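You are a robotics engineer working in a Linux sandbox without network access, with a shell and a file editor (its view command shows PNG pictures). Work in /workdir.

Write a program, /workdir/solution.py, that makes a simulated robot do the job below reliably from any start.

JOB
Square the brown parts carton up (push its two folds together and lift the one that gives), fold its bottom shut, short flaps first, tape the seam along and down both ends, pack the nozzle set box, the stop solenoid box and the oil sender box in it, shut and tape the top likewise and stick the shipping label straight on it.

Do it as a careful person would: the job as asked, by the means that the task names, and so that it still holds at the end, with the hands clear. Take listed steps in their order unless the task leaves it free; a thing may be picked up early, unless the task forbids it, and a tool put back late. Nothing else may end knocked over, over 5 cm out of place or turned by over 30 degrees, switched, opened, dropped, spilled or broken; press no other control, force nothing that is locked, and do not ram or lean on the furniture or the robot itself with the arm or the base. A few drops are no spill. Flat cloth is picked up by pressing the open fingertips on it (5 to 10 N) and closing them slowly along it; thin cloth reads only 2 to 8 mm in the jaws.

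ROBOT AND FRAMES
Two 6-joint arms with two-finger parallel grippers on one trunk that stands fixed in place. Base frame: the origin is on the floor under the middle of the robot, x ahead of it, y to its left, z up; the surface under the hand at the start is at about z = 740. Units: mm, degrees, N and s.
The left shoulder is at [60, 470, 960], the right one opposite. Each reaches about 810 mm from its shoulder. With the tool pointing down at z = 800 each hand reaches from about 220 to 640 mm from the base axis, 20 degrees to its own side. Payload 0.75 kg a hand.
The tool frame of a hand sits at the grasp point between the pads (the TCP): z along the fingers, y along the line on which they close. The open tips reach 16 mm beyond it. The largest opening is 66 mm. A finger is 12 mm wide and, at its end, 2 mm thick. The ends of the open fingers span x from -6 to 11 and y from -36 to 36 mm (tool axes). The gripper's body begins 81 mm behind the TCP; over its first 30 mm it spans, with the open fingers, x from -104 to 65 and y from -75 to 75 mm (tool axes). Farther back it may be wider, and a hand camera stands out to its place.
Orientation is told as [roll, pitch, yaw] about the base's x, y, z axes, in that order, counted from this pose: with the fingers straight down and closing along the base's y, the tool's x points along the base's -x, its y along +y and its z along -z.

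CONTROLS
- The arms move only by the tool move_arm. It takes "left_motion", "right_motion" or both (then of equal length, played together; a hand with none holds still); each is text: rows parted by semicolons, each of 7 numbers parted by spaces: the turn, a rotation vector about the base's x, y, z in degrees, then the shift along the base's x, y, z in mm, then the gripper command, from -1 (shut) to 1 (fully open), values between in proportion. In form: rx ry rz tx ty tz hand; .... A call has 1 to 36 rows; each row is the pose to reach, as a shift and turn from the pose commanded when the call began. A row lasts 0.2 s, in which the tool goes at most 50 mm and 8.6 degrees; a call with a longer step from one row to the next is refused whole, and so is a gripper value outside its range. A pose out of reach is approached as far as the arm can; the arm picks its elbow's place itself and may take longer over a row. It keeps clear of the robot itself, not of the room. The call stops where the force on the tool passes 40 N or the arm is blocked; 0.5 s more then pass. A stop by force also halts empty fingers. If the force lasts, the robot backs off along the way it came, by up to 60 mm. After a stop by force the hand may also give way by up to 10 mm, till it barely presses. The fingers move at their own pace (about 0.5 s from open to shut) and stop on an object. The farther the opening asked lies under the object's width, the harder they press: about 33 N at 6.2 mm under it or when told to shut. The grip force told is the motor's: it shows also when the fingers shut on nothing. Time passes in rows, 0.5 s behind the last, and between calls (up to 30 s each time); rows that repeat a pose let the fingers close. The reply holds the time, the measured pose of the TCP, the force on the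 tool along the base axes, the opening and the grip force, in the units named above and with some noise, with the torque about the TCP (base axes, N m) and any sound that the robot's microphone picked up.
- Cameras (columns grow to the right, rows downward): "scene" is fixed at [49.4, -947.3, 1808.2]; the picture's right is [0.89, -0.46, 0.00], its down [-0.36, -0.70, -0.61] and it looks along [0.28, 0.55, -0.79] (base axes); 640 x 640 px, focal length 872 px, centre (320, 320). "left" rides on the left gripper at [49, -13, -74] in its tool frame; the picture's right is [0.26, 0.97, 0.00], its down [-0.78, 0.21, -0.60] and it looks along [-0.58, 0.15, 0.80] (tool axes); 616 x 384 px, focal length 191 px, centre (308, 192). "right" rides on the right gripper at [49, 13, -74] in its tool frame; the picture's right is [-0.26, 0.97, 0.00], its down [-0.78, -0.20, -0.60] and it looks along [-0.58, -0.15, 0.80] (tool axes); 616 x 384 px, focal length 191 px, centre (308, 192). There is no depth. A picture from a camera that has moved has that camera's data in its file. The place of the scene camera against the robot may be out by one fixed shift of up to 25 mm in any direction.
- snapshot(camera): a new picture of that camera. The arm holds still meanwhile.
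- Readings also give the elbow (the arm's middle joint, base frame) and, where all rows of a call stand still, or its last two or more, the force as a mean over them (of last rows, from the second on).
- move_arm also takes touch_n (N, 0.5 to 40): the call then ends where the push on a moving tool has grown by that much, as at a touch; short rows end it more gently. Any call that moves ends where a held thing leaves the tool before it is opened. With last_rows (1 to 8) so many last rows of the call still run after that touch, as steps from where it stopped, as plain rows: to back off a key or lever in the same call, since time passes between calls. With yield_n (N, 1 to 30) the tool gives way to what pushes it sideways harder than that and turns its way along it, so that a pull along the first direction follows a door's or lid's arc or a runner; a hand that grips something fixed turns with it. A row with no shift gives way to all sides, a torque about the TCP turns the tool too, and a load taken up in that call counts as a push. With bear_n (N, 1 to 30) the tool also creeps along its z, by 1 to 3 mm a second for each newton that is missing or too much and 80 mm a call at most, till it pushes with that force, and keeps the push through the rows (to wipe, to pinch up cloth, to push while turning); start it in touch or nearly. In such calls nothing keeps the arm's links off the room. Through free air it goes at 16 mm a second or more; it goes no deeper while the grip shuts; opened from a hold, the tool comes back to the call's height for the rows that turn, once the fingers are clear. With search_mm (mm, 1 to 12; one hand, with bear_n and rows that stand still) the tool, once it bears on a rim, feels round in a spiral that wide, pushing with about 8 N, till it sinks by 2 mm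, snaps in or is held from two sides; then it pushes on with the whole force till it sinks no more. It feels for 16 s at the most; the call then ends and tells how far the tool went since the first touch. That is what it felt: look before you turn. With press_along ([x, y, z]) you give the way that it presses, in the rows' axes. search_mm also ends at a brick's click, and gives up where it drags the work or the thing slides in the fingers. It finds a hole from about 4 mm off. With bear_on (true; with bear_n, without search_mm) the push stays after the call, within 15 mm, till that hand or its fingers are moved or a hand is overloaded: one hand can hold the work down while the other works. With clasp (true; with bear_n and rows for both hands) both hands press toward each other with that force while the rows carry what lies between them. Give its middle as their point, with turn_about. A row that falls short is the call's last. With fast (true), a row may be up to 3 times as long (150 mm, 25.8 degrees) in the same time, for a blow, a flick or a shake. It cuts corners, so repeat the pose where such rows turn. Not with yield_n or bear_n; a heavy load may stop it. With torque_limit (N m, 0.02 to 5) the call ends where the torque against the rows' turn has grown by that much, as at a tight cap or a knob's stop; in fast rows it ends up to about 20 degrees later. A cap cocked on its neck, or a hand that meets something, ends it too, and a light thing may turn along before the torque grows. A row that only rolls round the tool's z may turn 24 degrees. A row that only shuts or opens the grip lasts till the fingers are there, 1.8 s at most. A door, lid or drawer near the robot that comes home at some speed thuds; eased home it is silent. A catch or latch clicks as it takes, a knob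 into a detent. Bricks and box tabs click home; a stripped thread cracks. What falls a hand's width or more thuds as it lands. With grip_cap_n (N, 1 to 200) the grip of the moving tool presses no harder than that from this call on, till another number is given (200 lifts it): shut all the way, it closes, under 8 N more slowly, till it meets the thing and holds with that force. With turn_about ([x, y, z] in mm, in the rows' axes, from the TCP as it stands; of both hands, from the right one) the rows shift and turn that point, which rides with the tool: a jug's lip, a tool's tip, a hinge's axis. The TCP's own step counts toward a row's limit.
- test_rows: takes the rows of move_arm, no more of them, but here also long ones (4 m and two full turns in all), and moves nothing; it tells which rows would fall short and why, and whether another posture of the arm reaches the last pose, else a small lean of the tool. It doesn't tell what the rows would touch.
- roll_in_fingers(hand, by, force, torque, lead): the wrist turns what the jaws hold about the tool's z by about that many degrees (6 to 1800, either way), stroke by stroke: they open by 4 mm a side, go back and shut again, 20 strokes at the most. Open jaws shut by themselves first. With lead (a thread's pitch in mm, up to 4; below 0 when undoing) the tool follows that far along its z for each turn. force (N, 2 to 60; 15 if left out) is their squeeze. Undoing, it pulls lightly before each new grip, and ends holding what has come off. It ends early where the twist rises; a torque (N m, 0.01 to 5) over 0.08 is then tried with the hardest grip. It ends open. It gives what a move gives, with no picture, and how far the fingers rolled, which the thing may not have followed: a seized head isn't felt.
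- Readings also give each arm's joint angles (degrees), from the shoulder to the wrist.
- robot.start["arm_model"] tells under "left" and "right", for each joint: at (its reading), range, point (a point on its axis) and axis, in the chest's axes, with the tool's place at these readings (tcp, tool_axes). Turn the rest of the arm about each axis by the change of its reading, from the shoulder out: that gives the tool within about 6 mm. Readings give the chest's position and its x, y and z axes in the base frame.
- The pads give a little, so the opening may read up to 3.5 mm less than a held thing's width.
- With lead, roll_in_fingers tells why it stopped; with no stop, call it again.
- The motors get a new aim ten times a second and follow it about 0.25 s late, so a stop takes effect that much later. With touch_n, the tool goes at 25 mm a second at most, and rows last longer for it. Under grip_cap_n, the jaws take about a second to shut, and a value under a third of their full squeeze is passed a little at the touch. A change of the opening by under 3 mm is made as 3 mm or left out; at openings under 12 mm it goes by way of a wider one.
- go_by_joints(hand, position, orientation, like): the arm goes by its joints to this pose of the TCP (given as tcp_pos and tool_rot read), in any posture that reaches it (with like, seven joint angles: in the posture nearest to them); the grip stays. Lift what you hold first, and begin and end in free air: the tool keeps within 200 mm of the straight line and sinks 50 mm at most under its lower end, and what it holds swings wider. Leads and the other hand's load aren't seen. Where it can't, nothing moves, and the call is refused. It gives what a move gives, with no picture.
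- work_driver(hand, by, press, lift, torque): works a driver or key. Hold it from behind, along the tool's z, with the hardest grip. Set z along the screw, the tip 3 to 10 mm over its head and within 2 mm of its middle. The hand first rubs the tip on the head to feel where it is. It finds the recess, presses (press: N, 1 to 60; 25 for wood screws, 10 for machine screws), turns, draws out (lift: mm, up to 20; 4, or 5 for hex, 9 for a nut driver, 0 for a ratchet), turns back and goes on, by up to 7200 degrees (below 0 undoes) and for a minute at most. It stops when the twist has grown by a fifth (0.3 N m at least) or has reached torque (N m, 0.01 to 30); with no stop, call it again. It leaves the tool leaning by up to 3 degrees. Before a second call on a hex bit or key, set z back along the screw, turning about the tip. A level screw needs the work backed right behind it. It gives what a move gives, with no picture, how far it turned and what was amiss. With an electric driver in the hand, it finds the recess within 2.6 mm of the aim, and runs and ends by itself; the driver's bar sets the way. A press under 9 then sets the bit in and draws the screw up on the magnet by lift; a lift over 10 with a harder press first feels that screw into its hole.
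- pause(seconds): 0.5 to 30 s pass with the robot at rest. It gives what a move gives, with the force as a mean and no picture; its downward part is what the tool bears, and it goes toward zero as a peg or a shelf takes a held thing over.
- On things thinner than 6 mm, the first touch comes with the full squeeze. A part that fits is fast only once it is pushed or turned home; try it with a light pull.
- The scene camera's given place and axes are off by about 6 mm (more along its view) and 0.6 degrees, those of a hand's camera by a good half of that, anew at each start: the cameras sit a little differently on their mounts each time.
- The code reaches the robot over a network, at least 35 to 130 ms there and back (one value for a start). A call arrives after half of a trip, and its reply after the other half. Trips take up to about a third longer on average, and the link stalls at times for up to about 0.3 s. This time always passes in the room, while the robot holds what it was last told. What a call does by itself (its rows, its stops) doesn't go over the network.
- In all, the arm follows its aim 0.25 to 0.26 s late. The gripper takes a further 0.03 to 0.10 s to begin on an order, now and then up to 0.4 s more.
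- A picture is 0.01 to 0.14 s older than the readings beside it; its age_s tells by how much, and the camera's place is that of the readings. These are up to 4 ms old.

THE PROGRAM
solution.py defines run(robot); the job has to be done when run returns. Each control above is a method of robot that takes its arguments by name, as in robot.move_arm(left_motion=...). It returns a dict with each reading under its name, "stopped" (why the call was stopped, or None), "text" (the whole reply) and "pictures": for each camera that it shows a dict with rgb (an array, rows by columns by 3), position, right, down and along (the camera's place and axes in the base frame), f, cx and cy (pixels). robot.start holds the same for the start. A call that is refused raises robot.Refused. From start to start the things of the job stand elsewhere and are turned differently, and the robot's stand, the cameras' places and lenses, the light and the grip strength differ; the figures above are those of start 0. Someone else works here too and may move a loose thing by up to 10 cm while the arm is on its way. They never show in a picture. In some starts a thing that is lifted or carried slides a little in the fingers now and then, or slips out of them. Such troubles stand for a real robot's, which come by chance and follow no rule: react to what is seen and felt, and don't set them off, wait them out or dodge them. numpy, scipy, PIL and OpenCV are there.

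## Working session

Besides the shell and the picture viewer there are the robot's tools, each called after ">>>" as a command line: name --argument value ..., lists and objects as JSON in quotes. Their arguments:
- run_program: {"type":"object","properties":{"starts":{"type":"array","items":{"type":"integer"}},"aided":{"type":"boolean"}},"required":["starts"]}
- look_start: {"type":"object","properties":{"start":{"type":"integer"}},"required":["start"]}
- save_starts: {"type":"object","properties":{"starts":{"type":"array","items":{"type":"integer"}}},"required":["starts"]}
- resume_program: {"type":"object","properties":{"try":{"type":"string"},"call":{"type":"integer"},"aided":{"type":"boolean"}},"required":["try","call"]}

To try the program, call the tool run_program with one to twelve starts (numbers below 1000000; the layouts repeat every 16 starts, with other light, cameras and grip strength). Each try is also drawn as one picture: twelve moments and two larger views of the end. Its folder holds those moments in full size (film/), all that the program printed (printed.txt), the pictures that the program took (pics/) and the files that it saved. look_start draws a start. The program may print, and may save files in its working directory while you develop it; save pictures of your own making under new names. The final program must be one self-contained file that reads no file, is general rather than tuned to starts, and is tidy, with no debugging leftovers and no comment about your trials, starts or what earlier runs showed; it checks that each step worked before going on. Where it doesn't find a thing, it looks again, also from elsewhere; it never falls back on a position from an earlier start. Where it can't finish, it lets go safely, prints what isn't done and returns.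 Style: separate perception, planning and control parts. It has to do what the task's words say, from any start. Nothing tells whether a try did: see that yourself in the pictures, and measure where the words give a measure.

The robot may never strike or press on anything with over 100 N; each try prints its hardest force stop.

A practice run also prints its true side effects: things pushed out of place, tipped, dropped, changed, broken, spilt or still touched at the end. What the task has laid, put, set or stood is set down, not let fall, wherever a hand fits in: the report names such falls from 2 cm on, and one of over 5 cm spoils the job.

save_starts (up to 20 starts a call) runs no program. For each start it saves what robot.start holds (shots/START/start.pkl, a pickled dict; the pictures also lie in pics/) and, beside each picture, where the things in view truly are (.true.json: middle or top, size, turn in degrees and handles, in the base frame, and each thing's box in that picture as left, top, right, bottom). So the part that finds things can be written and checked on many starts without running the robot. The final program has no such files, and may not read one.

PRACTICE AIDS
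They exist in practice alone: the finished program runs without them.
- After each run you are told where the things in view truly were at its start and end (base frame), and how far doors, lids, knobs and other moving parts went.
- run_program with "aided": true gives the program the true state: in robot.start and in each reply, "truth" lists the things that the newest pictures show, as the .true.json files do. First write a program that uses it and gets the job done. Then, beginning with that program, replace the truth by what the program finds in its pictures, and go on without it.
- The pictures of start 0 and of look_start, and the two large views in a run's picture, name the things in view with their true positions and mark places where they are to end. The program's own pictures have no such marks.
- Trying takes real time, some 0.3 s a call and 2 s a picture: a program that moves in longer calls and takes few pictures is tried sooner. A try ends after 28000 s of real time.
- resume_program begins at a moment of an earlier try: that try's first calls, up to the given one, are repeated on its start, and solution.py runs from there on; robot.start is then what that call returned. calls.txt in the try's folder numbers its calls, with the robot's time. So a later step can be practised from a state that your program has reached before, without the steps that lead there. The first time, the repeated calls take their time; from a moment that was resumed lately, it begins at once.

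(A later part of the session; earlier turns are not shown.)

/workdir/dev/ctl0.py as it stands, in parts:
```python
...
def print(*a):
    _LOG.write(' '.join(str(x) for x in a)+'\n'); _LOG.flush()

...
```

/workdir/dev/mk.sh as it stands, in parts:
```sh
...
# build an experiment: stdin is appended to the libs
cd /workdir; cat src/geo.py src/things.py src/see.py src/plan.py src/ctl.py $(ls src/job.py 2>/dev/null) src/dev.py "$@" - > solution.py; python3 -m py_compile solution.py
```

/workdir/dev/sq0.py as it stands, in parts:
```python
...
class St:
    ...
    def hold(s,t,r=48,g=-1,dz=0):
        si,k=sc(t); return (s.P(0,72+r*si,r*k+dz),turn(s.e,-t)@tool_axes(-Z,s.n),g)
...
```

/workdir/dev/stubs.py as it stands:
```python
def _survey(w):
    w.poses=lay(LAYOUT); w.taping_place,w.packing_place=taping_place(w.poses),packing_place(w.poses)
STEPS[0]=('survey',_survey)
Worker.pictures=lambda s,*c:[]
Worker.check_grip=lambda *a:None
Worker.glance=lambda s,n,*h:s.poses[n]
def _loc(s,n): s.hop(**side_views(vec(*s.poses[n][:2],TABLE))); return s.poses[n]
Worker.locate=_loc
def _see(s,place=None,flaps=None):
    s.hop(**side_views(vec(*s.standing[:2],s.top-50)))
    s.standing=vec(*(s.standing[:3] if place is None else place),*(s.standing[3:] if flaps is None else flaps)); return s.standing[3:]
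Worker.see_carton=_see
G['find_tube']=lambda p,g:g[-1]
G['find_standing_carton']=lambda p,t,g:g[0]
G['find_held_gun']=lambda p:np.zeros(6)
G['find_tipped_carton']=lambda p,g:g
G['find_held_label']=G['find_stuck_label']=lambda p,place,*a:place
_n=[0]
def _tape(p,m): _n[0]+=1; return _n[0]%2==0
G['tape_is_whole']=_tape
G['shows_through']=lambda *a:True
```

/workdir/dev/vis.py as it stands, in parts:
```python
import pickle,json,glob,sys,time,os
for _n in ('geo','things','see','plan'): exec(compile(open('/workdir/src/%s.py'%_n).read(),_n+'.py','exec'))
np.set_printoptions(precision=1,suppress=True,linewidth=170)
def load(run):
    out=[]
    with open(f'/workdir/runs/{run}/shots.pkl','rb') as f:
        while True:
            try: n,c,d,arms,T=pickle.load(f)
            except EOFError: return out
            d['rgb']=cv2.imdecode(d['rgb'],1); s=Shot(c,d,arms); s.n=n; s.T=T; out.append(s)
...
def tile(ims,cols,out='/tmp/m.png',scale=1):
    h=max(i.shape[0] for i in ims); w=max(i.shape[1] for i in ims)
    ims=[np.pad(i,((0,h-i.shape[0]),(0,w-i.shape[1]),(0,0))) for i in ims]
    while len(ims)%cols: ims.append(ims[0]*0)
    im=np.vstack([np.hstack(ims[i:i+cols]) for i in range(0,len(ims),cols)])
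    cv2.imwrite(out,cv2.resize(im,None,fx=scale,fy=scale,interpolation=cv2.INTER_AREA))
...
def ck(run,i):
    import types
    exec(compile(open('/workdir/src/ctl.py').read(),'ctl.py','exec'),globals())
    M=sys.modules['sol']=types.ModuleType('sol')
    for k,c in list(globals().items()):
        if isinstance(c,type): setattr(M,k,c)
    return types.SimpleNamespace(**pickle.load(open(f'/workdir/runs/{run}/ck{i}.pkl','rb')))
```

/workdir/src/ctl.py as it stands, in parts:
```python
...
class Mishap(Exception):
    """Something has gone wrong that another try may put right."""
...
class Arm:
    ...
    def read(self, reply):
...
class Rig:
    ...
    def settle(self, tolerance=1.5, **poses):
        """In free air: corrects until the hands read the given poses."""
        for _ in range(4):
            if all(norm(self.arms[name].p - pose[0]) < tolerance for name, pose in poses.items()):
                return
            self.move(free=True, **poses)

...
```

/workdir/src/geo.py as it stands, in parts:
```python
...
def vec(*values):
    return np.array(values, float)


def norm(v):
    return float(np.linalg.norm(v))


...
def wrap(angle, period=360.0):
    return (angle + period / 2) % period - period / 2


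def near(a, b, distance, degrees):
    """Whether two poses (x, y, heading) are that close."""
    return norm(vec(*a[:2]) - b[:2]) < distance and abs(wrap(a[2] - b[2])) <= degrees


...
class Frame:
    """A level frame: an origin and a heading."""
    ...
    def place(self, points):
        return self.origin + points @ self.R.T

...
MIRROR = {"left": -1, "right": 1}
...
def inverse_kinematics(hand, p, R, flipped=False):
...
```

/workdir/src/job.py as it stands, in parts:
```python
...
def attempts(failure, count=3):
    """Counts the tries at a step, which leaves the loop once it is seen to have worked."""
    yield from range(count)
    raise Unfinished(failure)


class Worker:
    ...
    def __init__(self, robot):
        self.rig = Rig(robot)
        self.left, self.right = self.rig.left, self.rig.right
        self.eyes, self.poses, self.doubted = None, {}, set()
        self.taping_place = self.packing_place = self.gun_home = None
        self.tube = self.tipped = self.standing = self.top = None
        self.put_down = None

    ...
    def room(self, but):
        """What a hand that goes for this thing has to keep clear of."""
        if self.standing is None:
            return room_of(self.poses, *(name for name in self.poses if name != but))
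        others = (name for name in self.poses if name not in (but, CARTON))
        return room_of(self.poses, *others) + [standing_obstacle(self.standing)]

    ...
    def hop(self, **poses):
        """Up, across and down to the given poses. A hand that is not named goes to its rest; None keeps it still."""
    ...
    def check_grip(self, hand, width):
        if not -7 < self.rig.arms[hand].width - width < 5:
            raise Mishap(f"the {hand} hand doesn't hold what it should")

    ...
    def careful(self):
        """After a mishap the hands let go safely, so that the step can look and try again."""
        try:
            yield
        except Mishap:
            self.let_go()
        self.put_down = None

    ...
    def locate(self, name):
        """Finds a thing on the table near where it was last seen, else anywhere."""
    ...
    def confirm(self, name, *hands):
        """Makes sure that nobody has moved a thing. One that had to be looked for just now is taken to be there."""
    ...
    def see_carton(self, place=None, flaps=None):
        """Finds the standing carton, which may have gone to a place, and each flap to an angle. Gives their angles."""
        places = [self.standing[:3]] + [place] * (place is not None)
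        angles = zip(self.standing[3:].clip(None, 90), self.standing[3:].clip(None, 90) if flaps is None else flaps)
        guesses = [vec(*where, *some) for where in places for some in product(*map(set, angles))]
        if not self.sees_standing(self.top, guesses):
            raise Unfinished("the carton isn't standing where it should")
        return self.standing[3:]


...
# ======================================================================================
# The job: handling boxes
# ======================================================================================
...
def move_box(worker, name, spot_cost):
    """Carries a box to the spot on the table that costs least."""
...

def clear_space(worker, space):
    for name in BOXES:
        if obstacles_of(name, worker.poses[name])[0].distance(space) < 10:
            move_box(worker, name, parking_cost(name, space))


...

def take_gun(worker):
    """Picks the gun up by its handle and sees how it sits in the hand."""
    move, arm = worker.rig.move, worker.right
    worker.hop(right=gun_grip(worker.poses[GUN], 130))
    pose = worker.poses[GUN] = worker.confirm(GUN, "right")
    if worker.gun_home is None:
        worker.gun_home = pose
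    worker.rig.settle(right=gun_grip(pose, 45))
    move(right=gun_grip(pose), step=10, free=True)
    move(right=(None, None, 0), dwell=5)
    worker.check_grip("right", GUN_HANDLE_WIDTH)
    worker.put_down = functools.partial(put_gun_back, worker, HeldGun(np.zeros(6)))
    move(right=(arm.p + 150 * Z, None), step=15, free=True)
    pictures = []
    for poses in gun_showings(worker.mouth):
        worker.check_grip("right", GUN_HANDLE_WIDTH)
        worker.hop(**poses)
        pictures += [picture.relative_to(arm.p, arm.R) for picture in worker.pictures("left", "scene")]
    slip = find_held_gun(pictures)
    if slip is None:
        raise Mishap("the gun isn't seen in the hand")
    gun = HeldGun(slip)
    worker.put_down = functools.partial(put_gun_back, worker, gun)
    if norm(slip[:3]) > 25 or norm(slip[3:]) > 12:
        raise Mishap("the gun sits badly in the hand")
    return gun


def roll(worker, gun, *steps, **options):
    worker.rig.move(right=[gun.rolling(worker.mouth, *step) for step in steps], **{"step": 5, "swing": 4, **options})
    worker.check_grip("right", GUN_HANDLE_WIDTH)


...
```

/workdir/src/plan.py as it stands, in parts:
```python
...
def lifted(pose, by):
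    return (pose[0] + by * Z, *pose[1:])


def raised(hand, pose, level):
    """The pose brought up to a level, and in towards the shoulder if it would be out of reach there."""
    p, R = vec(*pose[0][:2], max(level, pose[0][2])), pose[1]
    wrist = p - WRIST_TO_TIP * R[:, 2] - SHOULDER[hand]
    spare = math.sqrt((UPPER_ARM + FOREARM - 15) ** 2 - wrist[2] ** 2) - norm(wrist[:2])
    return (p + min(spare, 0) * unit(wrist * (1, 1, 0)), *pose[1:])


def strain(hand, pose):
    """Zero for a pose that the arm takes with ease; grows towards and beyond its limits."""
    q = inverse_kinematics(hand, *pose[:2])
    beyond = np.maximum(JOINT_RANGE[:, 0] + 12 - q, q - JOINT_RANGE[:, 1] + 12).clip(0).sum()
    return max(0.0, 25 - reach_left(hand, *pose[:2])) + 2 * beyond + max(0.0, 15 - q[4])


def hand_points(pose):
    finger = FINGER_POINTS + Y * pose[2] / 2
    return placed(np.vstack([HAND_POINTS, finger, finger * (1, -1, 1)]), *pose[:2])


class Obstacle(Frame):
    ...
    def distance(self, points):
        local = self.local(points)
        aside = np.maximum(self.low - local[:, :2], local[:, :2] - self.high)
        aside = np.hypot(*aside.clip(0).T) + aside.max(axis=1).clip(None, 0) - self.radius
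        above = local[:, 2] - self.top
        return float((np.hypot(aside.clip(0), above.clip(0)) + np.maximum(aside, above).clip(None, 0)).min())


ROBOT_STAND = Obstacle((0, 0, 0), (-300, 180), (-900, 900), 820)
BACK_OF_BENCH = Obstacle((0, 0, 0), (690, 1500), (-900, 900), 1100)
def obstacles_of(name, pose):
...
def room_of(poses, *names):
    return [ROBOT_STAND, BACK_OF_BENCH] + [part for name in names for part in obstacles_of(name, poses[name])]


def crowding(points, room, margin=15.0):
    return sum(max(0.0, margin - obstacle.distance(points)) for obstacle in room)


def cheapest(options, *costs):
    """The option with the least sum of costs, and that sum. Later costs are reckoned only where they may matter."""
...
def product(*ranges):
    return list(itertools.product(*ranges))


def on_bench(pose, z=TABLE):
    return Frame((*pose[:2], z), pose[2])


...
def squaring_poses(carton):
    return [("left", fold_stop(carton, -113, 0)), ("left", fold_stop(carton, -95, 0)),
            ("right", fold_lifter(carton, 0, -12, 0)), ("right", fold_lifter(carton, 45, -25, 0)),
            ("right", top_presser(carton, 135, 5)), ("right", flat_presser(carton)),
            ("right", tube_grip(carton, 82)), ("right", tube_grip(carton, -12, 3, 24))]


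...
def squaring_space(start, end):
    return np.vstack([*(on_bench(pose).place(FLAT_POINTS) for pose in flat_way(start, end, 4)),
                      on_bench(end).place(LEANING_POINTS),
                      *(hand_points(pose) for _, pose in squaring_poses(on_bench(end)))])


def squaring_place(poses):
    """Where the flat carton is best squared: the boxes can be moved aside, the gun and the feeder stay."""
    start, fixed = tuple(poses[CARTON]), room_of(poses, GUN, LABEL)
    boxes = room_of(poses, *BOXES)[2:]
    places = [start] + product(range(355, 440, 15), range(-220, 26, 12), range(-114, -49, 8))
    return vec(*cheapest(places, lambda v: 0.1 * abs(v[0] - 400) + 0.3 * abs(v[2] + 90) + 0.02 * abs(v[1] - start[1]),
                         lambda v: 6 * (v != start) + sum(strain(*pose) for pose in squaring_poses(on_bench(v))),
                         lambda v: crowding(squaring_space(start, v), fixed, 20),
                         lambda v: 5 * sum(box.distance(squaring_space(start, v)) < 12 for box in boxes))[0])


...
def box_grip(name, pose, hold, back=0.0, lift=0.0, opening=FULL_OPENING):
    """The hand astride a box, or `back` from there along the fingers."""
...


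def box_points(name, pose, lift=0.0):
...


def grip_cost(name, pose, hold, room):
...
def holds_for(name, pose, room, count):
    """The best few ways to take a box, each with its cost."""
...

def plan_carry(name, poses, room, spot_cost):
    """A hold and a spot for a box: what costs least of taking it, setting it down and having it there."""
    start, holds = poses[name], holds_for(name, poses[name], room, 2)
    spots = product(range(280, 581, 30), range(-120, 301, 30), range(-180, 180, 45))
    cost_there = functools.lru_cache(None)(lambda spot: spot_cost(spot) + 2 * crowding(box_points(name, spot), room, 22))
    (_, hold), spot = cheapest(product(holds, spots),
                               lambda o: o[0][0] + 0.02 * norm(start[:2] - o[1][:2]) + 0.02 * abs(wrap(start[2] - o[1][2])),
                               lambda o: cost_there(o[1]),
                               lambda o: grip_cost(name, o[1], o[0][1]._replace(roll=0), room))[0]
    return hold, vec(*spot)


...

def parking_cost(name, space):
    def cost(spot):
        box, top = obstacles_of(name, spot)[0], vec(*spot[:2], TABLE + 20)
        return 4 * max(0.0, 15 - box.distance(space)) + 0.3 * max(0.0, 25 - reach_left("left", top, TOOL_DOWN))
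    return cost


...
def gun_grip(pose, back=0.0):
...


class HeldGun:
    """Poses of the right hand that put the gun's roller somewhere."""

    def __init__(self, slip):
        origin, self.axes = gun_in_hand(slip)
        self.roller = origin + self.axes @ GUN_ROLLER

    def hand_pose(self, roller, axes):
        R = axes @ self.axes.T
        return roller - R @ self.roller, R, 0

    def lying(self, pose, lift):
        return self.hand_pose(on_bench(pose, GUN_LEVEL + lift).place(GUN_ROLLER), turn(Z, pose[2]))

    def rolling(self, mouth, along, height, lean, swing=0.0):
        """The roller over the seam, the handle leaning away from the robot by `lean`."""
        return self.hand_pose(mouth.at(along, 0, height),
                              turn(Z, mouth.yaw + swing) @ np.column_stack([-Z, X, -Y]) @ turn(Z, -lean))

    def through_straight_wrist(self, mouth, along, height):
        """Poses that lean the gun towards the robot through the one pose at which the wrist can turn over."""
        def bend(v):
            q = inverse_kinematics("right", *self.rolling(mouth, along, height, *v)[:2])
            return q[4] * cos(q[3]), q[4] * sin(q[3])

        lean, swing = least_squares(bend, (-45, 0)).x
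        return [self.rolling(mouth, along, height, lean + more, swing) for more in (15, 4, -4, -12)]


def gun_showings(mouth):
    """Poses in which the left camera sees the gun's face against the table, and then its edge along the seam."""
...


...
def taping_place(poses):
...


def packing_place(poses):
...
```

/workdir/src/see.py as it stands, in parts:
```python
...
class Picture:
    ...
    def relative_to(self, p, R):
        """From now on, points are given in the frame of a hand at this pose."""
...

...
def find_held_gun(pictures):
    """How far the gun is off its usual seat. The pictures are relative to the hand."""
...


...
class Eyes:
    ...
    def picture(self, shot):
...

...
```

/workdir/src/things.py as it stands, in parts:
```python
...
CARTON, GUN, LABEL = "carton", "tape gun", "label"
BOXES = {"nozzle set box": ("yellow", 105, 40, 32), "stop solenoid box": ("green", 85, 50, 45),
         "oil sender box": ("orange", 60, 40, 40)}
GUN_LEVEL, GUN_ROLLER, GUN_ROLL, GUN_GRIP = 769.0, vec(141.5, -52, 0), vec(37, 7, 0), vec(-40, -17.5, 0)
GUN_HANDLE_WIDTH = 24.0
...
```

```bash
cd /workdir; (python3 dev/fake.py 0 1 3 4 5 6 7 8 > /tmp/a.txt 2>&1 &  python3 dev/fake.py 9 10 11 12 13 14 15 > /tmp/b.txt 2>&1; wait); cat /tmp/a.txt /tmp/b.txt | cut -c1-420
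```

```text
0 | == ck16 @343 t=705 END | takes 5 | ['8,25'] | ck1:#0 left [ 58. 46. 27. 0. 108. 50.] 6 | ck3:#67 left [ 66. 47. 25. 8. 99. -42.] 5
1 | == ck16 @353 t=721 END | takes 6 | ['8,15'] | ck5:#80 right [ -6. -3. 130. 174. -20. -172.] 296 | ck5:#81 right [ -6. -7. 127. 175. -25. -173.] 284 | ck14:#243 right [ -6. -3. 130. 174. -20. -172.] 296 | ck14:#244 right [ -6. -7. 127. 175. -25. -173.] 284
3 | == ck16 @316 t=675 END | takes 3 | ['14,15']
4 | == ck16 @331 t=703 END | takes 4 | ['8,15'] | ck1:#0 left [ 57. 47. 25. 0. 109. 49.] 5
5 | == ck16 @341 t=707 END | takes 5 | ['8,15']
6 | == ck16 @365 t=759 END | takes 7 | ['8,15'] | ck5:#89 right [ -4. 12. 149. -170. 15. 174.] 386 | ck5:#90 right [ -5. 19. 145. -173. 19. 176.] 369 | ck5:#91 right [ -5. 15. 146. -171. 15. 175.] 370 | ck11:#206 left [ 50. -2. 120. 2. 17. -183.] 255 | ck11:#207 left [ 19. -4. 125. 54. 56. -282.] 275 | ck11:#208 left [ 19. 26. 132. 86. 42. -329.] 308 | ck11:#209 left [ 19. 28. 132. 88. 42. -331.] 307 | ck11:#210 left
7 | == ck16 @341 t=702 END | takes 5 | ['8,15'] | ck1:#0 left [ 57. 46. 27. 0. 108. 49.] 6
8 | == ck16 @340 t=702 END | takes 5 | ['8,15']
9 | == ck16 @342 t=712 END | takes 5 | ['8,15']
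10 | == ck16 @365 t=761 END | takes 7 | ['8,25']
11 | == ck16 @352 t=728 END | takes 6 | ['8,15']
12 | == ck16 @363 t=748 END | takes 7 | ['8,15']
13 | == ck16 @323 t=689 END | takes 4 | ['8,15']
14 | == ck16 @353 t=753 END | takes 6 | ['8,15'] | ck1:#0 left [ 57. 48. 25. -1. 109. 50.] 4
15 | == ck16 @352 t=731 END | takes 6 | ['8,15'] | ck3:#78 left [ 66. 47. 25. 8. 99. -42.] 5
```

>>> run_program --starts '[2,3,13]' --aided true

```text
start 2: the program ran to its end; ended at 143 s after 97 calls; force stops 0; side effects: none; picture: runs/099_start2/film.png
truly, at the start (base frame, mm): brown parts carton middle [390.0, -63.0, 742.0], turned -94.0 degrees; nozzle set box middle [224.0, 260.0, 756.0], turned 66.0 degrees; brown parts carton inside top [346.0, -60.0, 813.0], turned -94.0 degrees; stop solenoid box middle [317.0, 104.0, 762.0], turned -113.0 degrees; oil sender box middle [335.0, 281.0, 760.0], turned -20.0 degrees; shipping label middle [449.0, 228.0, 815.0], turned -58.0 degrees; label feeder middle [477.0, 245.0, 777.0], turned -58.0 degrees; brown parts carton left bottom flap middle [310.0, -28.0, 748.0], turned to 0.0 degrees (shut 90.0, open 0.0); brown parts carton front bottom flap middle [304.0, -57.0, 742.0], turned to 0.0 degrees (shut 90.0, open 0.0); brown parts carton back bottom flap middle [294.0, -197.0, 751.0], turned to 0.0 degrees (shut 90.0, open 0.0); brown parts carton left wall middle [393.0, -33.0, 748.0], turned to 2.0 degrees (shut 90.0, open 0.0); brown parts carton back wall middle [381.0, -203.0, 751.0], turned to 178.0 degrees (shut 90.0, open 0.0); brown parts carton left top flap middle [475.0, -39.0, 748.0], turned to 0.0 degrees (shut 90.0, open 0.0); brown parts carton front top flap middle [477.0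, -70.0, 742.0], turned to 0.0 degrees (shut 90.0, open 0.0); brown parts carton back top flap middle [467.0, -209.0, 751.0], turned to 0.0 degrees (shut 90.0, open 0.0)
truly, at the end (base frame, mm): brown parts carton middle [387.0, -6.0, 861.0], turned 157.0 degrees; nozzle set box middle [224.0, 260.0, 756.0], turned 66.0 degrees; brown parts carton inside top [359.0, -72.0, 906.0], turned 157.0 degrees; stop solenoid box middle [308.0, 205.0, 762.0], turned 179.0 degrees; oil sender box middle [335.0, 281.0, 760.0], turned -20.0 degrees; shipping label middle [449.0, 228.0, 815.0], turned -58.0 degrees; brown parts carton back bottom flap middle [325.0, -137.0, 948.0], turned to -1.4 degrees (shut 90.0, open 0.0); brown parts carton front bottom flap middle [388.0, -5.0, 948.0], turned to -1.3 degrees (shut 90.0, open 0.0); brown parts carton right bottom flap middle [295.0, -46.0, 904.0], turned to 96.7 degrees (shut 90.0, open 0.0); brown parts carton back wall middle [326.0, -136.0, 861.0], turned to 92.1 degrees (shut 90.0, open 0.0); brown parts carton right wall middle [263.0, -30.0, 861.0], turned to 87.9 degrees (shut 90.0, open 0.0); brown parts carton left bottom flap middle [418.0, -96.0, 904.0], turned to 96.0 degrees (shut 90.0, open 0.0); brown parts carton left wall middle [450.0, -112.0, 861.0], turned to 87.9 degrees (shut 90.0, open 0.0); brown parts carton back top flap middle [326.0, -136.0, 775.0], turned to 0.2 degrees (shut 90.0, open 0.0); brown parts carton right top flap middle [263.0, -30.0, 779.0], turned to -0.0 degrees (shut 90.0, open 0.0); brown parts carton front top flap middle [387.0, -6.0, 775.0], turned to 0.5 degrees (shut 90.0, open 0.0)
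truly, parts that move: brown parts carton left bottom flap turns from 90 (shut) to 0 (open) degrees: 0 at the start, 0 to 172 on the way, 96 at the end; brown parts carton front bottom flap turns from 90 (shut) to 0 (open) degrees: 0 at the start, -1.3 to 0.7 on the way, -1.3 at the end; brown parts carton back bottom flap turns from 90 (shut) to 0 (open) degrees: 0 at the start, -1.5 to 0 on the way, -1.4 at the end; brown parts carton left wall turns from 90 (shut) to 0 (open) degrees: 2 at the start, 2 to 135 on the way, 87.9 at the end; brown parts carton back wall turns from 90 (shut) to 0 (open) degrees: 178 at the start, 45 to 178 on the way, 92.1 at the end; brown parts carton left top flap turns from 90 (shut) to 0 (open) degrees: 0 at the start, 0 to 0 on the way, 0 at the end; brown parts carton front top flap turns from 90 (shut) to 0 (open) degrees: 0 at the start, 0 to 2.2 on the way, 0.5 at the end; brown parts carton back top flap turns from 90 (shut) to 0 (open) degrees: 0 at the start, -1.7 to 0.2 on the way, 0.2 at the end

start 3: the program ran to its end; ended at 131 s after 85 calls; force stops 0; side effects: none; picture: runs/099_start3/film.png
truly, at the start (base frame, mm): brown parts carton middle [437.0, -37.0, 742.0], turned -67.0 degrees; nozzle set box middle [332.0, 293.0, 756.0], turned 116.0 degrees; brown parts carton inside top [396.0, -55.0, 813.0], turned -67.0 degrees; stop solenoid box middle [436.0, 280.0, 762.0], turned -118.0 degrees; oil sender box middle [577.0, 84.0, 760.0], turned 177.0 degrees; shipping label middle [570.0, 246.0, 815.0], turned -113.0 degrees; brown parts carton left bottom flap middle [349.0, -43.0, 748.0], turned to 0.0 degrees (shut 90.0, open 0.0); brown parts carton front bottom flap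 middle [357.0, -72.0, 742.0], turned to 0.0 degrees (shut 90.0, open 0.0); brown parts carton left wall middle [425.0, -10.0, 748.0], turned to 2.0 degrees (shut 90.0, open 0.0); brown parts carton back bottom flap middle [413.0, -200.0, 751.0], turned to 0.0 degrees (shut 90.0, open 0.0); brown parts carton back wall middle [492.0, -166.0, 751.0], turned to 178.0 degrees (shut 90.0, open 0.0); brown parts carton right bottom flap middle [429.0, -226.0, 744.0], turned to -0.0 degrees (shut 90.0, open 0.0); brown parts carton left top flap middle [500.0, 23.0, 748.0], turned to 0.0 degrees (shut 90.0, open 0.0); brown parts carton right wall middle [504.0, -194.0, 744.0], turned to 2.0 degrees (shut 90.0, open 0.0); brown parts carton front top flap middle [516.0, -3.0, 742.0], turned to 0.0 degrees (shut 90.0, open 0.0); brown parts carton back top flap middle [571.0, -131.0, 751.0], turned to 0.0 degrees (shut 90.0, open 0.0)
truly, at the end (base frame, mm): brown parts carton middle [391.0, 3.0, 861.0], turned 160.0 degrees; nozzle set box middle [332.0, 293.0, 756.0], turned 116.0 degrees; brown parts carton inside top [366.0, -65.0, 906.0], turned 160.0 degrees; stop solenoid box middle [436.0, 280.0, 762.0], turned -118.0 degrees; oil sender box middle [577.0, 84.0, 760.0], turned 177.0 degrees; shipping label middle [570.0, 246.0, 815.0], turned -113.0 degrees; brown parts carton back bottom flap middle [337.0, -131.0, 948.0], turned to -1.4 degrees (shut 90.0, open 0.0); brown parts carton front bottom flap middle [391.0, 4.0, 948.0], turned to -1.4 degrees (shut 90.0, open 0.0); brown parts carton right bottom flap middle [301.0, -42.0, 905.0], turned to 94.9 degrees (shut 90.0, open 0.0); brown parts carton back wall middle [337.0, -131.0, 861.0], turned to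 92.2 degrees (shut 90.0, open 0.0); brown parts carton right wall middle [268.0, -29.0, 861.0], turned to 87.8 degrees (shut 90.0, open 0.0); brown parts carton left bottom flap middle [427.0, -85.0, 905.0], turned to 94.6 degrees (shut 90.0, open 0.0); brown parts carton left wall middle [460.0, -99.0, 861.0], turned to 87.8 degrees (shut 90.0, open 0.0); brown parts carton back top flap middle [337.0, -130.0, 775.0], turned to 0.3 degrees (shut 90.0, open 0.0); brown parts carton right top flap middle [268.0, -29.0, 779.0], turned to -0.0 degrees (shut 90.0, open 0.0); brown parts carton front top flap middle [391.0, 2.0, 775.0], turned to 0.5 degrees (shut 90.0, open 0.0)
truly, parts that move: brown parts carton left bottom flap turns from 90 (shut) to 0 (open) degrees: 0 at the start, 0 to 172 on the way, 94.6 at the end; brown parts carton front bottom flap turns from 90 (shut) to 0 (open) degrees: 0 at the start, -1.5 to 0.6 on the way, -1.4 at the end; brown parts carton left wall turns from 90 (shut) to 0 (open) degrees: 2 at the start, 2 to 135 on the way, 87.8 at the end; brown parts carton back bottom flap turns from 90 (shut) to 0 (open) degrees: 0 at the start, -1.5 to 0 on the way, -1.4 at the end; brown parts carton back wall turns from 90 (shut) to 0 (open) degrees: 178 at the start, 45 to 178 on the way, 92.2 at the end; brown parts carton right bottom flap turns from 90 (shut) to 0 (open) degrees: -0 at the start, -0 to 172 on the way, 94.9 at the end; brown parts carton left top flap turns from 90 (shut) to 0 (open) degrees: 0 at the start, 0 to 0 on the way, 0 at the end; brown parts carton right wall turns from 90 (shut) to 0 (open) degrees: 2 at the start, 2 to 135 on the way, 87.8 at the end

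start 13: the program ran to its end; ended at 165 s after 136 calls; force stops 0; side effects: none; picture: runs/099_start13/film.png
truly, at the start (base frame, mm): brown parts carton middle [337.0, -33.0, 742.0], turned -20.0 degrees; nozzle set box middle [323.0, 403.0, 756.0], turned 137.0 degrees; brown parts carton inside top [322.0, -75.0, 813.0], turned -20.0 degrees; stop solenoid box middle [543.0, 161.0, 762.0], turned -83.0 degrees; oil sender box middle [401.0, 122.0, 760.0], turned 15.0 degrees; shipping label middle [382.0, 253.0, 815.0], turned -98.0 degrees; label feeder middle [414.0, 249.0, 777.0], turned -98.0 degrees; brown parts carton left wall middle [309.0, -23.0, 748.0], turned to 2.0 degrees (shut 90.0, open 0.0); brown parts carton left bottom flap middle [281.0, -100.0, 748.0], turned to 0.0 degrees (shut 90.0, open 0.0); brown parts carton front bottom flap middle [307.0, -114.0, 742.0], turned to 0.0 degrees (shut 90.0, open 0.0); brown parts carton left top flap middle [338.0, 55.0, 748.0], turned to 0.0 degrees (shut 90.0, open 0.0); brown parts carton front top flap middle [367.0, 48.0, 742.0], turned to 0.0 degrees (shut 90.0, open 0.0); brown parts carton back wall middle [469.0, -82.0, 751.0], turned to 178.0 degrees (shut 90.0, open 0.0); brown parts carton back bottom flap middle [439.0, -163.0, 751.0], turned to 0.0 degrees (shut 90.0, open 0.0); brown parts carton back top flap middle [499.0, -1.0, 751.0], turned to 0.0 degrees (shut 90.0, open 0.0); brown parts carton right top flap middle [525.0, -15.0, 744.0], turned to -0.0 degrees (shut 90.0, open 0.0)
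truly, at the end (base frame, mm): brown parts carton middle [380.0, -62.0, 742.0], turned -36.0 degrees; nozzle set box middle [323.0, 403.0, 756.0], turned 137.0 degrees; brown parts carton inside top [354.0, -98.0, 813.0], turned -36.0 degrees; stop solenoid box middle [543.0, 161.0, 762.0], turned -83.0 degrees; oil sender box middle [555.0, 258.0, 760.0], turned -1.0 degrees; shipping label middle [382.0, 253.0, 815.0], turned -98.0 degrees; label feeder middle [414.0, 249.0, 777.0], turned -98.0 degrees; brown parts carton back bottom flap middle [442.0, -214.0, 751.0], turned to -0.5 degrees (shut 90.0, open 0.0); brown parts carton front bottom flap middle [329.0, -132.0, 742.0], turned to 0.1 degrees (shut 90.0, open 0.0); brown parts carton left bottom flap middle [307.0, -111.0, 748.0], turned to 0.0 degrees (shut 90.0, open 0.0); blue tape gun middle [428.0, -344.0, 769.0], turned -11.0 degrees; brown parts carton left top flap middle [404.0, 22.0, 748.0], turned to 0.0 degrees (shut 90.0, open 0.0); brown parts carton front top flap middle [431.0, 8.0, 742.0], turned to 0.1 degrees (shut 90.0, open 0.0); brown parts carton back wall middle [493.0, -145.0, 751.0], turned to 178.0 degrees (shut 90.0, open 0.0); brown parts carton left wall middle [356.0, -44.0, 748.0], turned to 2.0 degrees (shut 90.0, open 0.0); brown parts carton back top flap middle [544.0, -75.0, 751.0], turned to 0.0 degrees (shut 90.0, open 0.0)
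truly, parts that move: brown parts carton left wall turns from 90 (shut) to 0 (open) degrees: 2 at the start, 2 to 2 on the way, 2 at the end; brown parts carton left bottom flap turns from 90 (shut) to 0 (open) degrees: 0 at the start, 0 to 0 on the way, 0 at the end; brown parts carton front bottom flap turns from 90 (shut) to 0 (open) degrees: 0 at the start, 0 to 0.1 on the way, 0.1 at the end; brown parts carton left top flap turns from 90 (shut) to 0 (open) degrees: 0 at the start, 0 to 0 on the way, 0 at the end; brown parts carton front top flap turns from 90 (shut) to 0 (open) degrees: 0 at the start, 0 to 0.1 on the way, 0.1 at the end; brown parts carton back wall turns from 90 (shut) to 0 (open) degrees: 178 at the start, 178 to 178 on the way, 178 at the end; brown parts carton back bottom flap turns from 90 (shut) to 0 (open) degrees: 0 at the start, -0.5 to 0 on the way, -0.5 at the end; brown parts carton back top flap turns from 90 (shut) to 0 (open) degrees: 0 at the start, 0 to 0 on the way, 0 at the end
```

```bash
cd /workdir; for s in 2 3 13; do echo "--- $s"; cut -c1-260 runs/099_start$s/log.txt; done
```

```text
--- 2
== ck0 @0 t=0.0 survey
# car 394,-58,-94 err 4,5,0 | tap 401,-509,30 err 3,7,1 | lab 450,235,33 err 1,7,1 | noz 225,267,66 err 1,7,-0 | sto 319,111,68 err 2,7,1 | oil 336,288,160 err 1,7,0 | 362,-68,-20 350,-30,-20
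== ck1 @20 t=13.0 square_carton
#24 glance stop left 319,109,67 err 2,5,0
#27 take_box stop l/0/0/0/0 w50
#34 glance stop left 309,211,-1 err 1,6,0
#39 glance carton right 393,-59,-94 err 3,4,0
#49 locate carton 386,-112,-98 err 3,5,1
#54 glance carton left right 387,-113,-98 err 4,4,1
#73 see_tube 382,-117,-101,89 true 376,-124,-9 b0 f1 l0 r-0 w88
== ck2 @73 t=99.5 stand_upturned
#86 sees_standing 357,-61,-21,1,0,-5,2 true 356,-65,-24 b0 f1 l0 r-0 w87
== ck3 @86 t=125.1 fold_ends
), pictures)
  File "solution.py", line 602, in search
    best = max(((score(guess), guess) for guess in guesses), key=lambda pair: pair[0])
  File "solution.py", line 602, in <genexpr>
    best = max(((score(guess), guess) for guess in guesses), key=lambda pair: pair[0])
                 ~~~~~^^^^^^^
  File "solution.py", line 598, in score
    solids = [solid for _, solid in model(values)]
                                    ~~~~~^^^^^^^^
  File "solution.py", line 313, in <lambda>
    return lambda v: on_table([("card", solid) for solid in carton_solids(v[3:7], lower)], *v[:3],
                                                            ~~~~~~~~~~~~~^^^^^^^^^^^^^^^
  File "solution.py", line 293, in carton_solids
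    for up, angle in ((Z, upper[2 * i + j]), (-Z, lower[2 * i + j])):
                          ~~~~~^^^^^^^^^^^
IndexError: index 0 is out of bounds for axis 0 with size 0

--- 3
== ck0 @0 t=0.0 survey
# car 431,-39,-67 err -6,-2,0 | tap 434,-385,-1 err -5,-2,-0 | lab 565,246,-23 err -5,-0,0 | noz 326,294,115 err -6,1,-1 | sto 430,281,61 err -6,1,-1 | oil 572,83,176 err -5,-1,-1 | 362,-68,-20 350,-30,-20
== ck1 @20 t=13.9 square_carton
#24 glance carton right 431,-39,-67 err -6,-2,0
#34 locate carton 384,-65,-91 err -5,-1,0
#39 glance carton left right 385,-65,-91 err -4,-1,0
#58 see_tube 389,-79,-90,87 true 394,-80,0 b0 f1 l0 r-0 w87
== ck2 @58 t=83.5 stand_upturned
#74 sees_standing 356,-62,-22,-1,1,-3,4 true 363,-60,-24 b0 f1 l0 r-0 w87
== ck3 @74 t=111.8 fold_ends
), pictures)
  File "solution.py", line 602, in search
    best = max(((score(guess), guess) for guess in guesses), key=lambda pair: pair[0])
  File "solution.py", line 602, in <genexpr>
    best = max(((score(guess), guess) for guess in guesses), key=lambda pair: pair[0])
                 ~~~~~^^^^^^^
  File "solution.py", line 598, in score
    solids = [solid for _, solid in model(values)]
                                    ~~~~~^^^^^^^^
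  File "solution.py", line 313, in <lambda>
    return lambda v: on_table([("card", solid) for solid in carton_solids(v[3:7], lower)], *v[:3],
                                                            ~~~~~~~~~~~~~^^^^^^^^^^^^^^^
  File "solution.py", line 293, in carton_solids
    for up, angle in ((Z, upper[2 * i + j]), (-Z, lower[2 * i + j])):
                          ~~~~~^^^^^^^^^^^
IndexError: index 0 is out of bounds for axis 0 with size 0

--- 13
== ck0 @0 t=0.0 survey
# car 337,-25,-20 err 0,8,0 | tap 434,-331,351 err 3,10,1 | lab 380,262,-7 err -2,9,1 | noz 319,411,138 err -4,8,1 | sto 541,172,98 err -2,11,1 | oil 401,132,16 err -0,10,1 | 362,-68,-20 350,-30,-20
== ck1 @20 t=13.1 square_carton
#24 glance oil left 399,133,16 err -2,11,1
#30 take_box oil l/0/0/0/0 w39
#37 glance oil left 550,271,-1 err -5,13,0
#42 glance carton right 338,-26,-20 err 1,7,-0
#52 locate carton 361,-58,-19 err 1,8,0
#56 glance carton right 361,-59,-19 err 1,7,-0
#66 locate carton 377,-54,-34 err 1,7,1
#70 glance carton right 376,-54,-35 err 0,7,0
#80 locate carton 376,-55,-34 err -0,7,1
#84 glance carton right 376,-55,-35 err -0,7,0
#94 locate carton 373,-60,-33 err 1,7,1
#98 glance carton right 373,-60,-34 err 1,7,-0
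#108 locate carton 373,-55,-34 err 1,7,0
#112 glance carton right 372,-55,-34 err 0,7,-0
#122 locate carton 375,-54,-35 err 0,8,1
#126 glance carton right 375,-55,-35 err -0,7,1
#136 locate carton 380,-55,-36 err 0,7,0
UNFINISHED the flat carton doesn't slide to its place
```

```bash
cd /workdir; python3 - <<'EOF'
def sub(f,a,b,n=1):
    s=open(f).read(); assert a in s,(f,a); open(f,'w').write(s.replace(a,b,n))
sub('src/job.py','''        angles = zip(self.standing[3:].clip(None, 90), self.standing[3:].clip(None, 90) if flaps is None else flaps)
        guesses = [vec(*where, *some) for where in places for some in product(*map(set, angles))]
''','''        before = self.standing[3:].clip(None, 90)
        angles = product(*map(set, zip(before, before if flaps is None else flaps)))
        guesses = [vec(*where, *some) for where in places for some in angles]
''')
EOF
python3 - <<'EOF'
exec(open('/workdir/dev/vis.py').read())
K=ck('099_start13',1); print(squaring_place(K.poses))
import cv2
fs=sorted(glob.glob('/workdir/runs/099_start13/pics/*scene*.png'),key=lambda f:int(f.split('/')[-1].split('_')[0])); print([f.split('/')[-1] for f in fs])
tile([cv2.imread(f)[100:520,100:620] for f in fs[4:10]],3,scale=.8)
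EOF
```

```text
[400. -40. -58.]
['000_scene.png', '004_scene.png', '018_scene.png', '026_scene.png', '041_scene.png', '046_scene.png', '058_scene.png', '062_scene.png', '074_scene.png', '078_scene.png', '090_scene.png', '094_scene.png', '106_scene.png', '110_scene.png', '121_scene.png', '125_scene.png', '136_scene.png', '140_scene.png', '151_scene.png']
```

View /tmp/m.png

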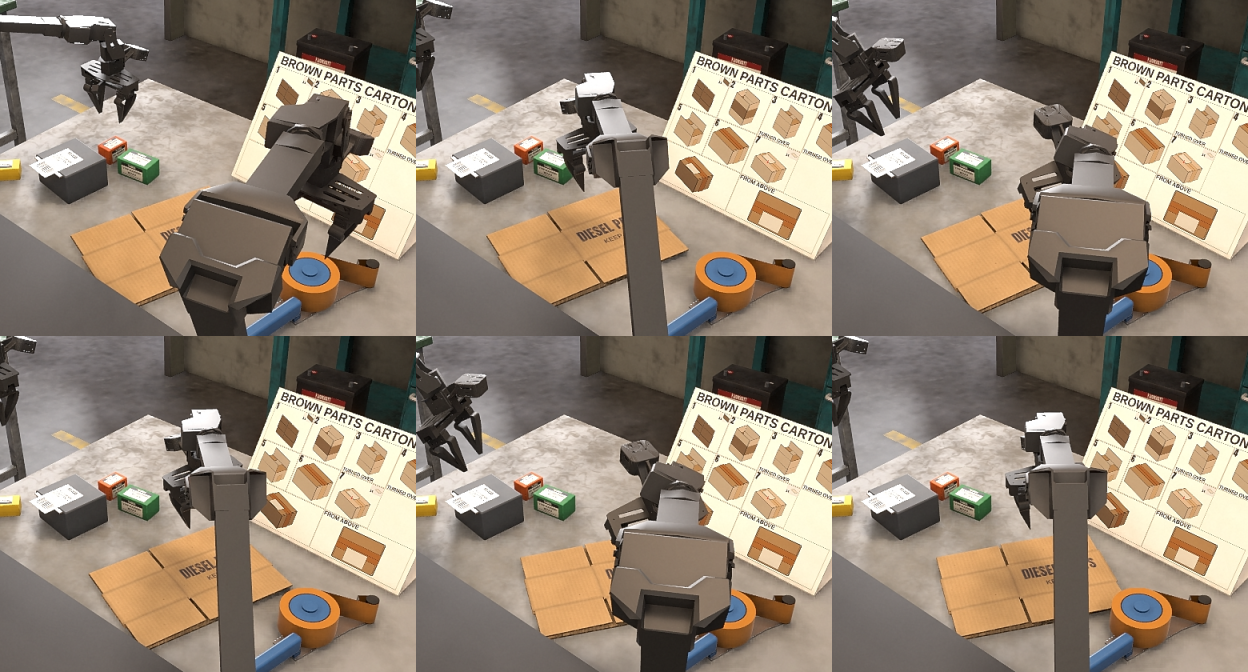

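```bash
cd /workdir; cat > /tmp/t3.py <<'EOF'
exec(open('/workdir/dev/vis.py').read())
LAY=json.load(open('/workdir/dev/lay.json'))
def lay(k):
    L=LAY[str(k)]; return {CARTON:vec(*L['carton']),GUN:vec(*L['blue tape gun']),LABEL:vec(*L['shipping label'])+(0,0,90),**{n:vec(*L[n]) for n in BOXES}}
if __name__=='__main__':
  for k in range(16):
    P=lay(k); v=squaring_place(P); S=squaring_space(P[CARTON],v)
    print(k,P[CARTON].round(),v.round(),'strain %.0f'%sum(strain(*p) for p in squaring_poses(on_bench(v))),'gun %.0f'%min(o.distance(S) for o in obstacles_of(GUN,P[GUN])),'feeder %.0f'%min(o.distance(S) for o in obstacles_of(LABEL,P[LABEL])),'stand %.0f back %.0f'%(ROBOT_STAND.distance(S),BACK_OF_BENCH.distance(S)),P[GUN].round(),P[LABEL].round(),taping_place(P),packing_place(P))
EOF
python3 /tmp/t3.py
```

```text
0 [ 366. -256.  -79.] [ 385. -172.  -74.] strain 0 gun 36 feeder 23 stand 23 back 100 [ 451. -584.   -2.] [541.  13. -26.] [362. -84. -20.] [336. -50. -10.]
1 [470. -94. -68.] [ 400. -112.  -90.] strain 0 gun 55 feeder 53 stand 23 back 53 [ 494. -511.  -10.] [517. 198.  -1.] [362. -68. -20.] [350. -30. -20.]
2 [390. -63. -94.] [400. -76. -90.] strain 0 gun 33 feeder 31 stand 23 back 168 [ 398. -516.   29.] [449. 228.  32.] [362. -68. -20.] [350. -30. -20.]
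3 [437. -37. -67.] [385. -64. -90.] strain 0 gun 15 feeder 70 stand 23 back 79 [ 439. -383.   -1.] [570. 246. -23.] [362. -68. -20.] [350. -30. -20.]
4 [ 409. -169.   12.] [ 400. -112.  -90.] strain 0 gun 23 feeder 90 stand 23 back 39 [ 498. -456.  -12.] [583. 225.  10.] [362. -68. -20.] [350. -30. -20.]
5 [382. -45. -88.] [385. -76. -90.] strain 0 gun 20 feeder 60 stand 23 back 179 [ 450. -396.   -1.] [485. 244.  10.] [362. -68. -20.] [350. -30. -20.]
6 [ 398. -123. -105.] [ 385. -136.  -90.] strain 0 gun 21 feeder 52 stand 23 back 157 [ 447. -496.   -9.] [472. 214. -35.] [362. -68. -20.] [350. -30. -20.]
7 [ 354.  -90. -110.] [400. -40. -58.] strain 1 gun 12 feeder 45 stand 17 back 19 [ 451. -397.    9.] [478. 259. -17.] [362. -68. -20.] [350. -30. -20.]
8 [ 405. -137.  -68.] [ 385. -136.  -90.] strain 0 gun 29 feeder 47 stand 23 back 105 [ 458. -514.   10.] [554. 155.  10.] [362. -68. -20.] [350. -30. -20.]
9 [ 313. -139.  -71.] [ 415. -124.  -90.] strain 0 gun 20 feeder 42 stand 16 back 153 [ 473. -486.  -13.] [530. 179.  20.] [362. -68. -20.] [350. -30. -20.]
10 [ 415. -198.  -91.] [ 400. -160.  -66.] strain 0 gun 23 feeder 26 stand 23 back 50 [ 429. -536.   -2.] [488. 113.  34.] [362. -68. -20.] [350. -30. -20.]
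11 [ 395. -170.  -96.] [ 385. -160.  -90.] strain 1 gun 62 feeder 21 stand 23 back 168 [ 409. -612.    0.] [493. 115.   8.] [362. -68. -20.] [350. -30. -20.]
12 [ 381. -182.  -68.] [ 370. -172.  -90.] strain 2 gun 21 feeder 24 stand 15 back 127 [ 448. -523.   31.] [458. 111. -10.] [362. -68. -20.] [350. -30. -20.]
13 [337. -33. -20.] [400. -52. -58.] strain 0 gun -15 feeder 20 stand 17 back 19 [ 431. -341.  -10.] [382. 253.  -8.] [362. -68. -20.] [350. -30. -20.]
14 [ 485. -197.  -71.] [ 385. -160.  -90.] strain 1 gun 41 feeder 43 stand 23 back 53 [ 469. -552.   17.] [432. 165. -18.] [362. -68. -20.] [350. -30. -20.]
15 [ 409. -259.  -85.] [ 385. -196.  -74.] strain 7 gun 97 feeder 18 stand 23 back 100 [ 392. -684.    6.] [523.  23.  -1.] [362. -84. -20.] [329. -50. -10.]
```

```bash
cd /workdir; cat > dev/ed.py <<'EOF'
def sub(f,a,b,n=1):
    f='/workdir/src/%s.py'%f; s=open(f).read(); assert a in s,(f,a); open(f,'w').write(s.replace(a,b,n))
def cut(f,a,b,new):
    """replace from the start of a up to the start of b"""
    f='/workdir/src/%s.py'%f; s=open(f).read(); i=s.index(a); j=s.index(b,i+1); open(f,'w').write(s[:i]+new+s[j:])
EOF
python3 - <<'EOF'
exec(open('/workdir/dev/ed.py').read())
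cut('plan','def squaring_place(poses):','\n\n# =====','''def in_the_way(name, pose, space, margin=10.0):
    return any(part.distance(space) < margin for part in obstacles_of(name, pose))


def squaring_place(poses):
    """Where the flat carton is best squared: the feeder stays, the boxes and the gun can be moved aside."""
    def clearing(place):
        space = squaring_space(start, place)
        return crowding(space, room_of(poses, LABEL), 20) + 12 * in_the_way(GUN, poses[GUN], space, 16) \\
            + sum(5 * in_the_way(name, poses[name], space, 12) for name in BOXES)

    start = tuple(poses[CARTON])
    places = [start] + product(range(355, 440, 15), range(-220, 26, 12), range(-114, -49, 8))
    return vec(*cheapest(places, lambda v: 0.1 * abs(v[0] - 400) + 0.5 * abs(v[2] + 90) + 0.02 * abs(v[1] - start[1]),
                         lambda v: 6 * (v != start) + sum(strain(*pose) for pose in squaring_poses(on_bench(v))),
                         clearing)[0])
''')
cut('plan','def plan_carry(','def parking_cost','''def carrying_places(name, start, end, hold):
    """Poses of a box from start to end, turning the way that the wrist can."""
    joints = [inverse_kinematics(hold.hand, *box_grip(name, pose, hold._replace(roll=0))[:2]) for pose in (start, end)]
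    twist = np.diff([MIRROR[hold.hand] * (q[0] - q[5]) for q in joints])[0]
    change = vec(*(end - start)[:2], twist + wrap(end[2] - start[2] - twist))
    return [start + change * share for share in np.linspace(0, 1, 9)]


def plan_carry(name, poses, room, spot_cost):
    """A hold and a spot for a box: what costs least of taking it, carrying it, setting it down and having it there."""
    def way_strain(hold, spot):
        places = carrying_places(name, start, vec(*spot), hold)
        return max(strain(hold.hand, box_grip(name, place, hold._replace(roll=0), lift=22)) for place in places)

    start, holds = poses[name], holds_for(name, poses[name], room, 2)
    spots = product(range(280, 581, 30), range(-120, 301, 30), range(-180, 180, 45))
    cost_there = functools.lru_cache(None)(lambda spot: spot_cost(spot) + 2 * crowding(box_points(name, spot), room, 22))
    (_, hold), spot = cheapest(product(holds, spots),
                               lambda o: o[0][0] + 0.02 * norm(start[:2] - o[1][:2]) + 0.02 * abs(wrap(start[2] - o[1][2])),
                               lambda o: cost_there(o[1]),
                               lambda o: grip_cost(name, o[1], o[0][1]._replace(roll=0), room),
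                               lambda o: way_strain(o[0][1], o[1]))[0]
    return hold, vec(*spot)


def carrying_way(name, start, end, hold, room):
    """Hand poses from the lift to above the spot, as low as the room allows."""
    places = carrying_places(name, start, end, hold)
    for lift in (22, 65, 100, 205):
        way = [box_grip(name, place, hold._replace(roll=0), lift=lift, opening=0) for place in places]
        points = [box_points(name, place, lift) for place in places] + [hand_points(pose) for pose in way]
        if all(obstacle.distance(np.vstack(points)) > 8 for obstacle in room[2:]):
            break
    return [raised(hold.hand, pose, 0) for pose in way]


''')
sub('plan','''class HeldGun:''','''def handy(pose):
    """The gun's pose, turned about its handle just enough that the wrist never straightens on the way down to it."""
    def turned(angle):
        about = Frame(on_bench(pose).place(GUN_GRIP), pose[2] + angle)
        return vec(*about.place(-GUN_GRIP)[:2], about.yaw)

    def straightness(angle):
        grips = [lifted(gun_grip(turned(angle)), lift) for lift in range(-30, 121, 15)]
        return 10 * max(0.0, 7 - min(inverse_kinematics("right", *grip[:2])[4] for grip in grips))

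    return turned(cheapest(range(-14, 15, 2), abs, straightness)[0])


def gun_parking(pose, space):
    """The nearest place to the right at which the gun is out of the way."""
    spots = [pose - (0, shift, 0) for shift in range(40, 301, 20)]
    return next((spot for spot in spots if not in_the_way(GUN, spot, space, 35)), spots[-1])


class HeldGun:''')
sub('job','self.taping_place = self.packing_place = self.gun_home = None','self.taping_place = self.packing_place = self.gun_home = None')
cut('job','# The job: handling boxes','\n# ====','# The job: picking things up and setting them down')
cut('job','def clear_space(','\n\n# =====','''def grab_gun(worker):
    """Picks the gun up by its handle."""
    move, arm = worker.rig.move, worker.right
    worker.hop(right=gun_grip(handy(worker.poses[GUN]), 130))
    pose = worker.poses[GUN] = worker.confirm(GUN, "right")
    if worker.gun_home is None:
        worker.gun_home = pose
    move(right=gun_grip(handy(pose), 45), step=15, free=True)
    worker.rig.settle(right=gun_grip(handy(pose), 45))
    move(right=gun_grip(handy(pose)), step=10, free=True)
    move(right=(None, None, 0), dwell=5)
    worker.check_grip("right", GUN_HANDLE_WIDTH)
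    worker.put_down = functools.partial(lay_gun, worker, HeldGun(np.zeros(6)), pose)
    move(right=(arm.p + 150 * Z, None), step=15, free=True)


def lay_gun(worker, gun, spot):
    move, arm, pose = worker.rig.move, worker.right, handy(spot)
    worker.check_grip("right", GUN_HANDLE_WIDTH)
    worker.hop(right=gun.lying(pose, 120))
    move(right=gun.lying(pose, 25), step=15, free=True)
    worker.check_grip("right", GUN_HANDLE_WIDTH)
    move(right=gun.lying(pose, -5), step=5)
    move(right=(None, None, 50), dwell=3)
    worker.poses[GUN], worker.put_down = pose, None
    move(right=(arm.p + 15 * Z, None), step=10)
    move(right=(arm.p + 130 * Z, None), step=20, free=True)


def move_gun(worker, spot):
    for _ in attempts("the tape gun can't be moved"):
        with worker.careful():
            grab_gun(worker)
            lay_gun(worker, HeldGun(np.zeros(6)), spot)
        if near(worker.locate(GUN), spot, 30, 22):
            return


def clear_space(worker, space):
    for name in BOXES:
        if in_the_way(name, worker.poses[name], space):
            move_box(worker, name, parking_cost(name, space))
    if in_the_way(GUN, worker.poses[GUN], space):
        move_gun(worker, gun_parking(worker.poses[GUN], space))
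''')
cut('job','def take_gun(worker):','def roll(','''def take_gun(worker, spot):
    """Picks the gun up and sees how it sits in the hand."""
    grab_gun(worker)
    arm, pictures = worker.right, []
    for poses in gun_showings(worker.mouth):
        worker.check_grip("right", GUN_HANDLE_WIDTH)
        worker.hop(**poses)
        pictures += [picture.relative_to(arm.p, arm.R) for picture in worker.pictures("left", "scene")]
    slip = find_held_gun(pictures)
    if slip is None:
        raise Mishap("the gun isn't seen in the hand")
    gun = HeldGun(slip)
    worker.put_down = functools.partial(put_gun_back, worker, gun, spot)
    if norm(slip[:3]) > 25 or norm(slip[3:]) > 12:
        raise Mishap("the gun sits badly in the hand")
    return gun


''')
EOF
grep -n "def tape_seam" -A 22 src/job.py | head -5
```

```text
593:def tape_seam(worker):
594-    """Tapes till the tape is seen to be whole, and leaves the gun where it lay."""
595-    taped = False
596-    if worker.gun_home is not None and not near(worker.locate(GUN), worker.gun_home, 30, 20):
597-        worker.gun_home = None
```

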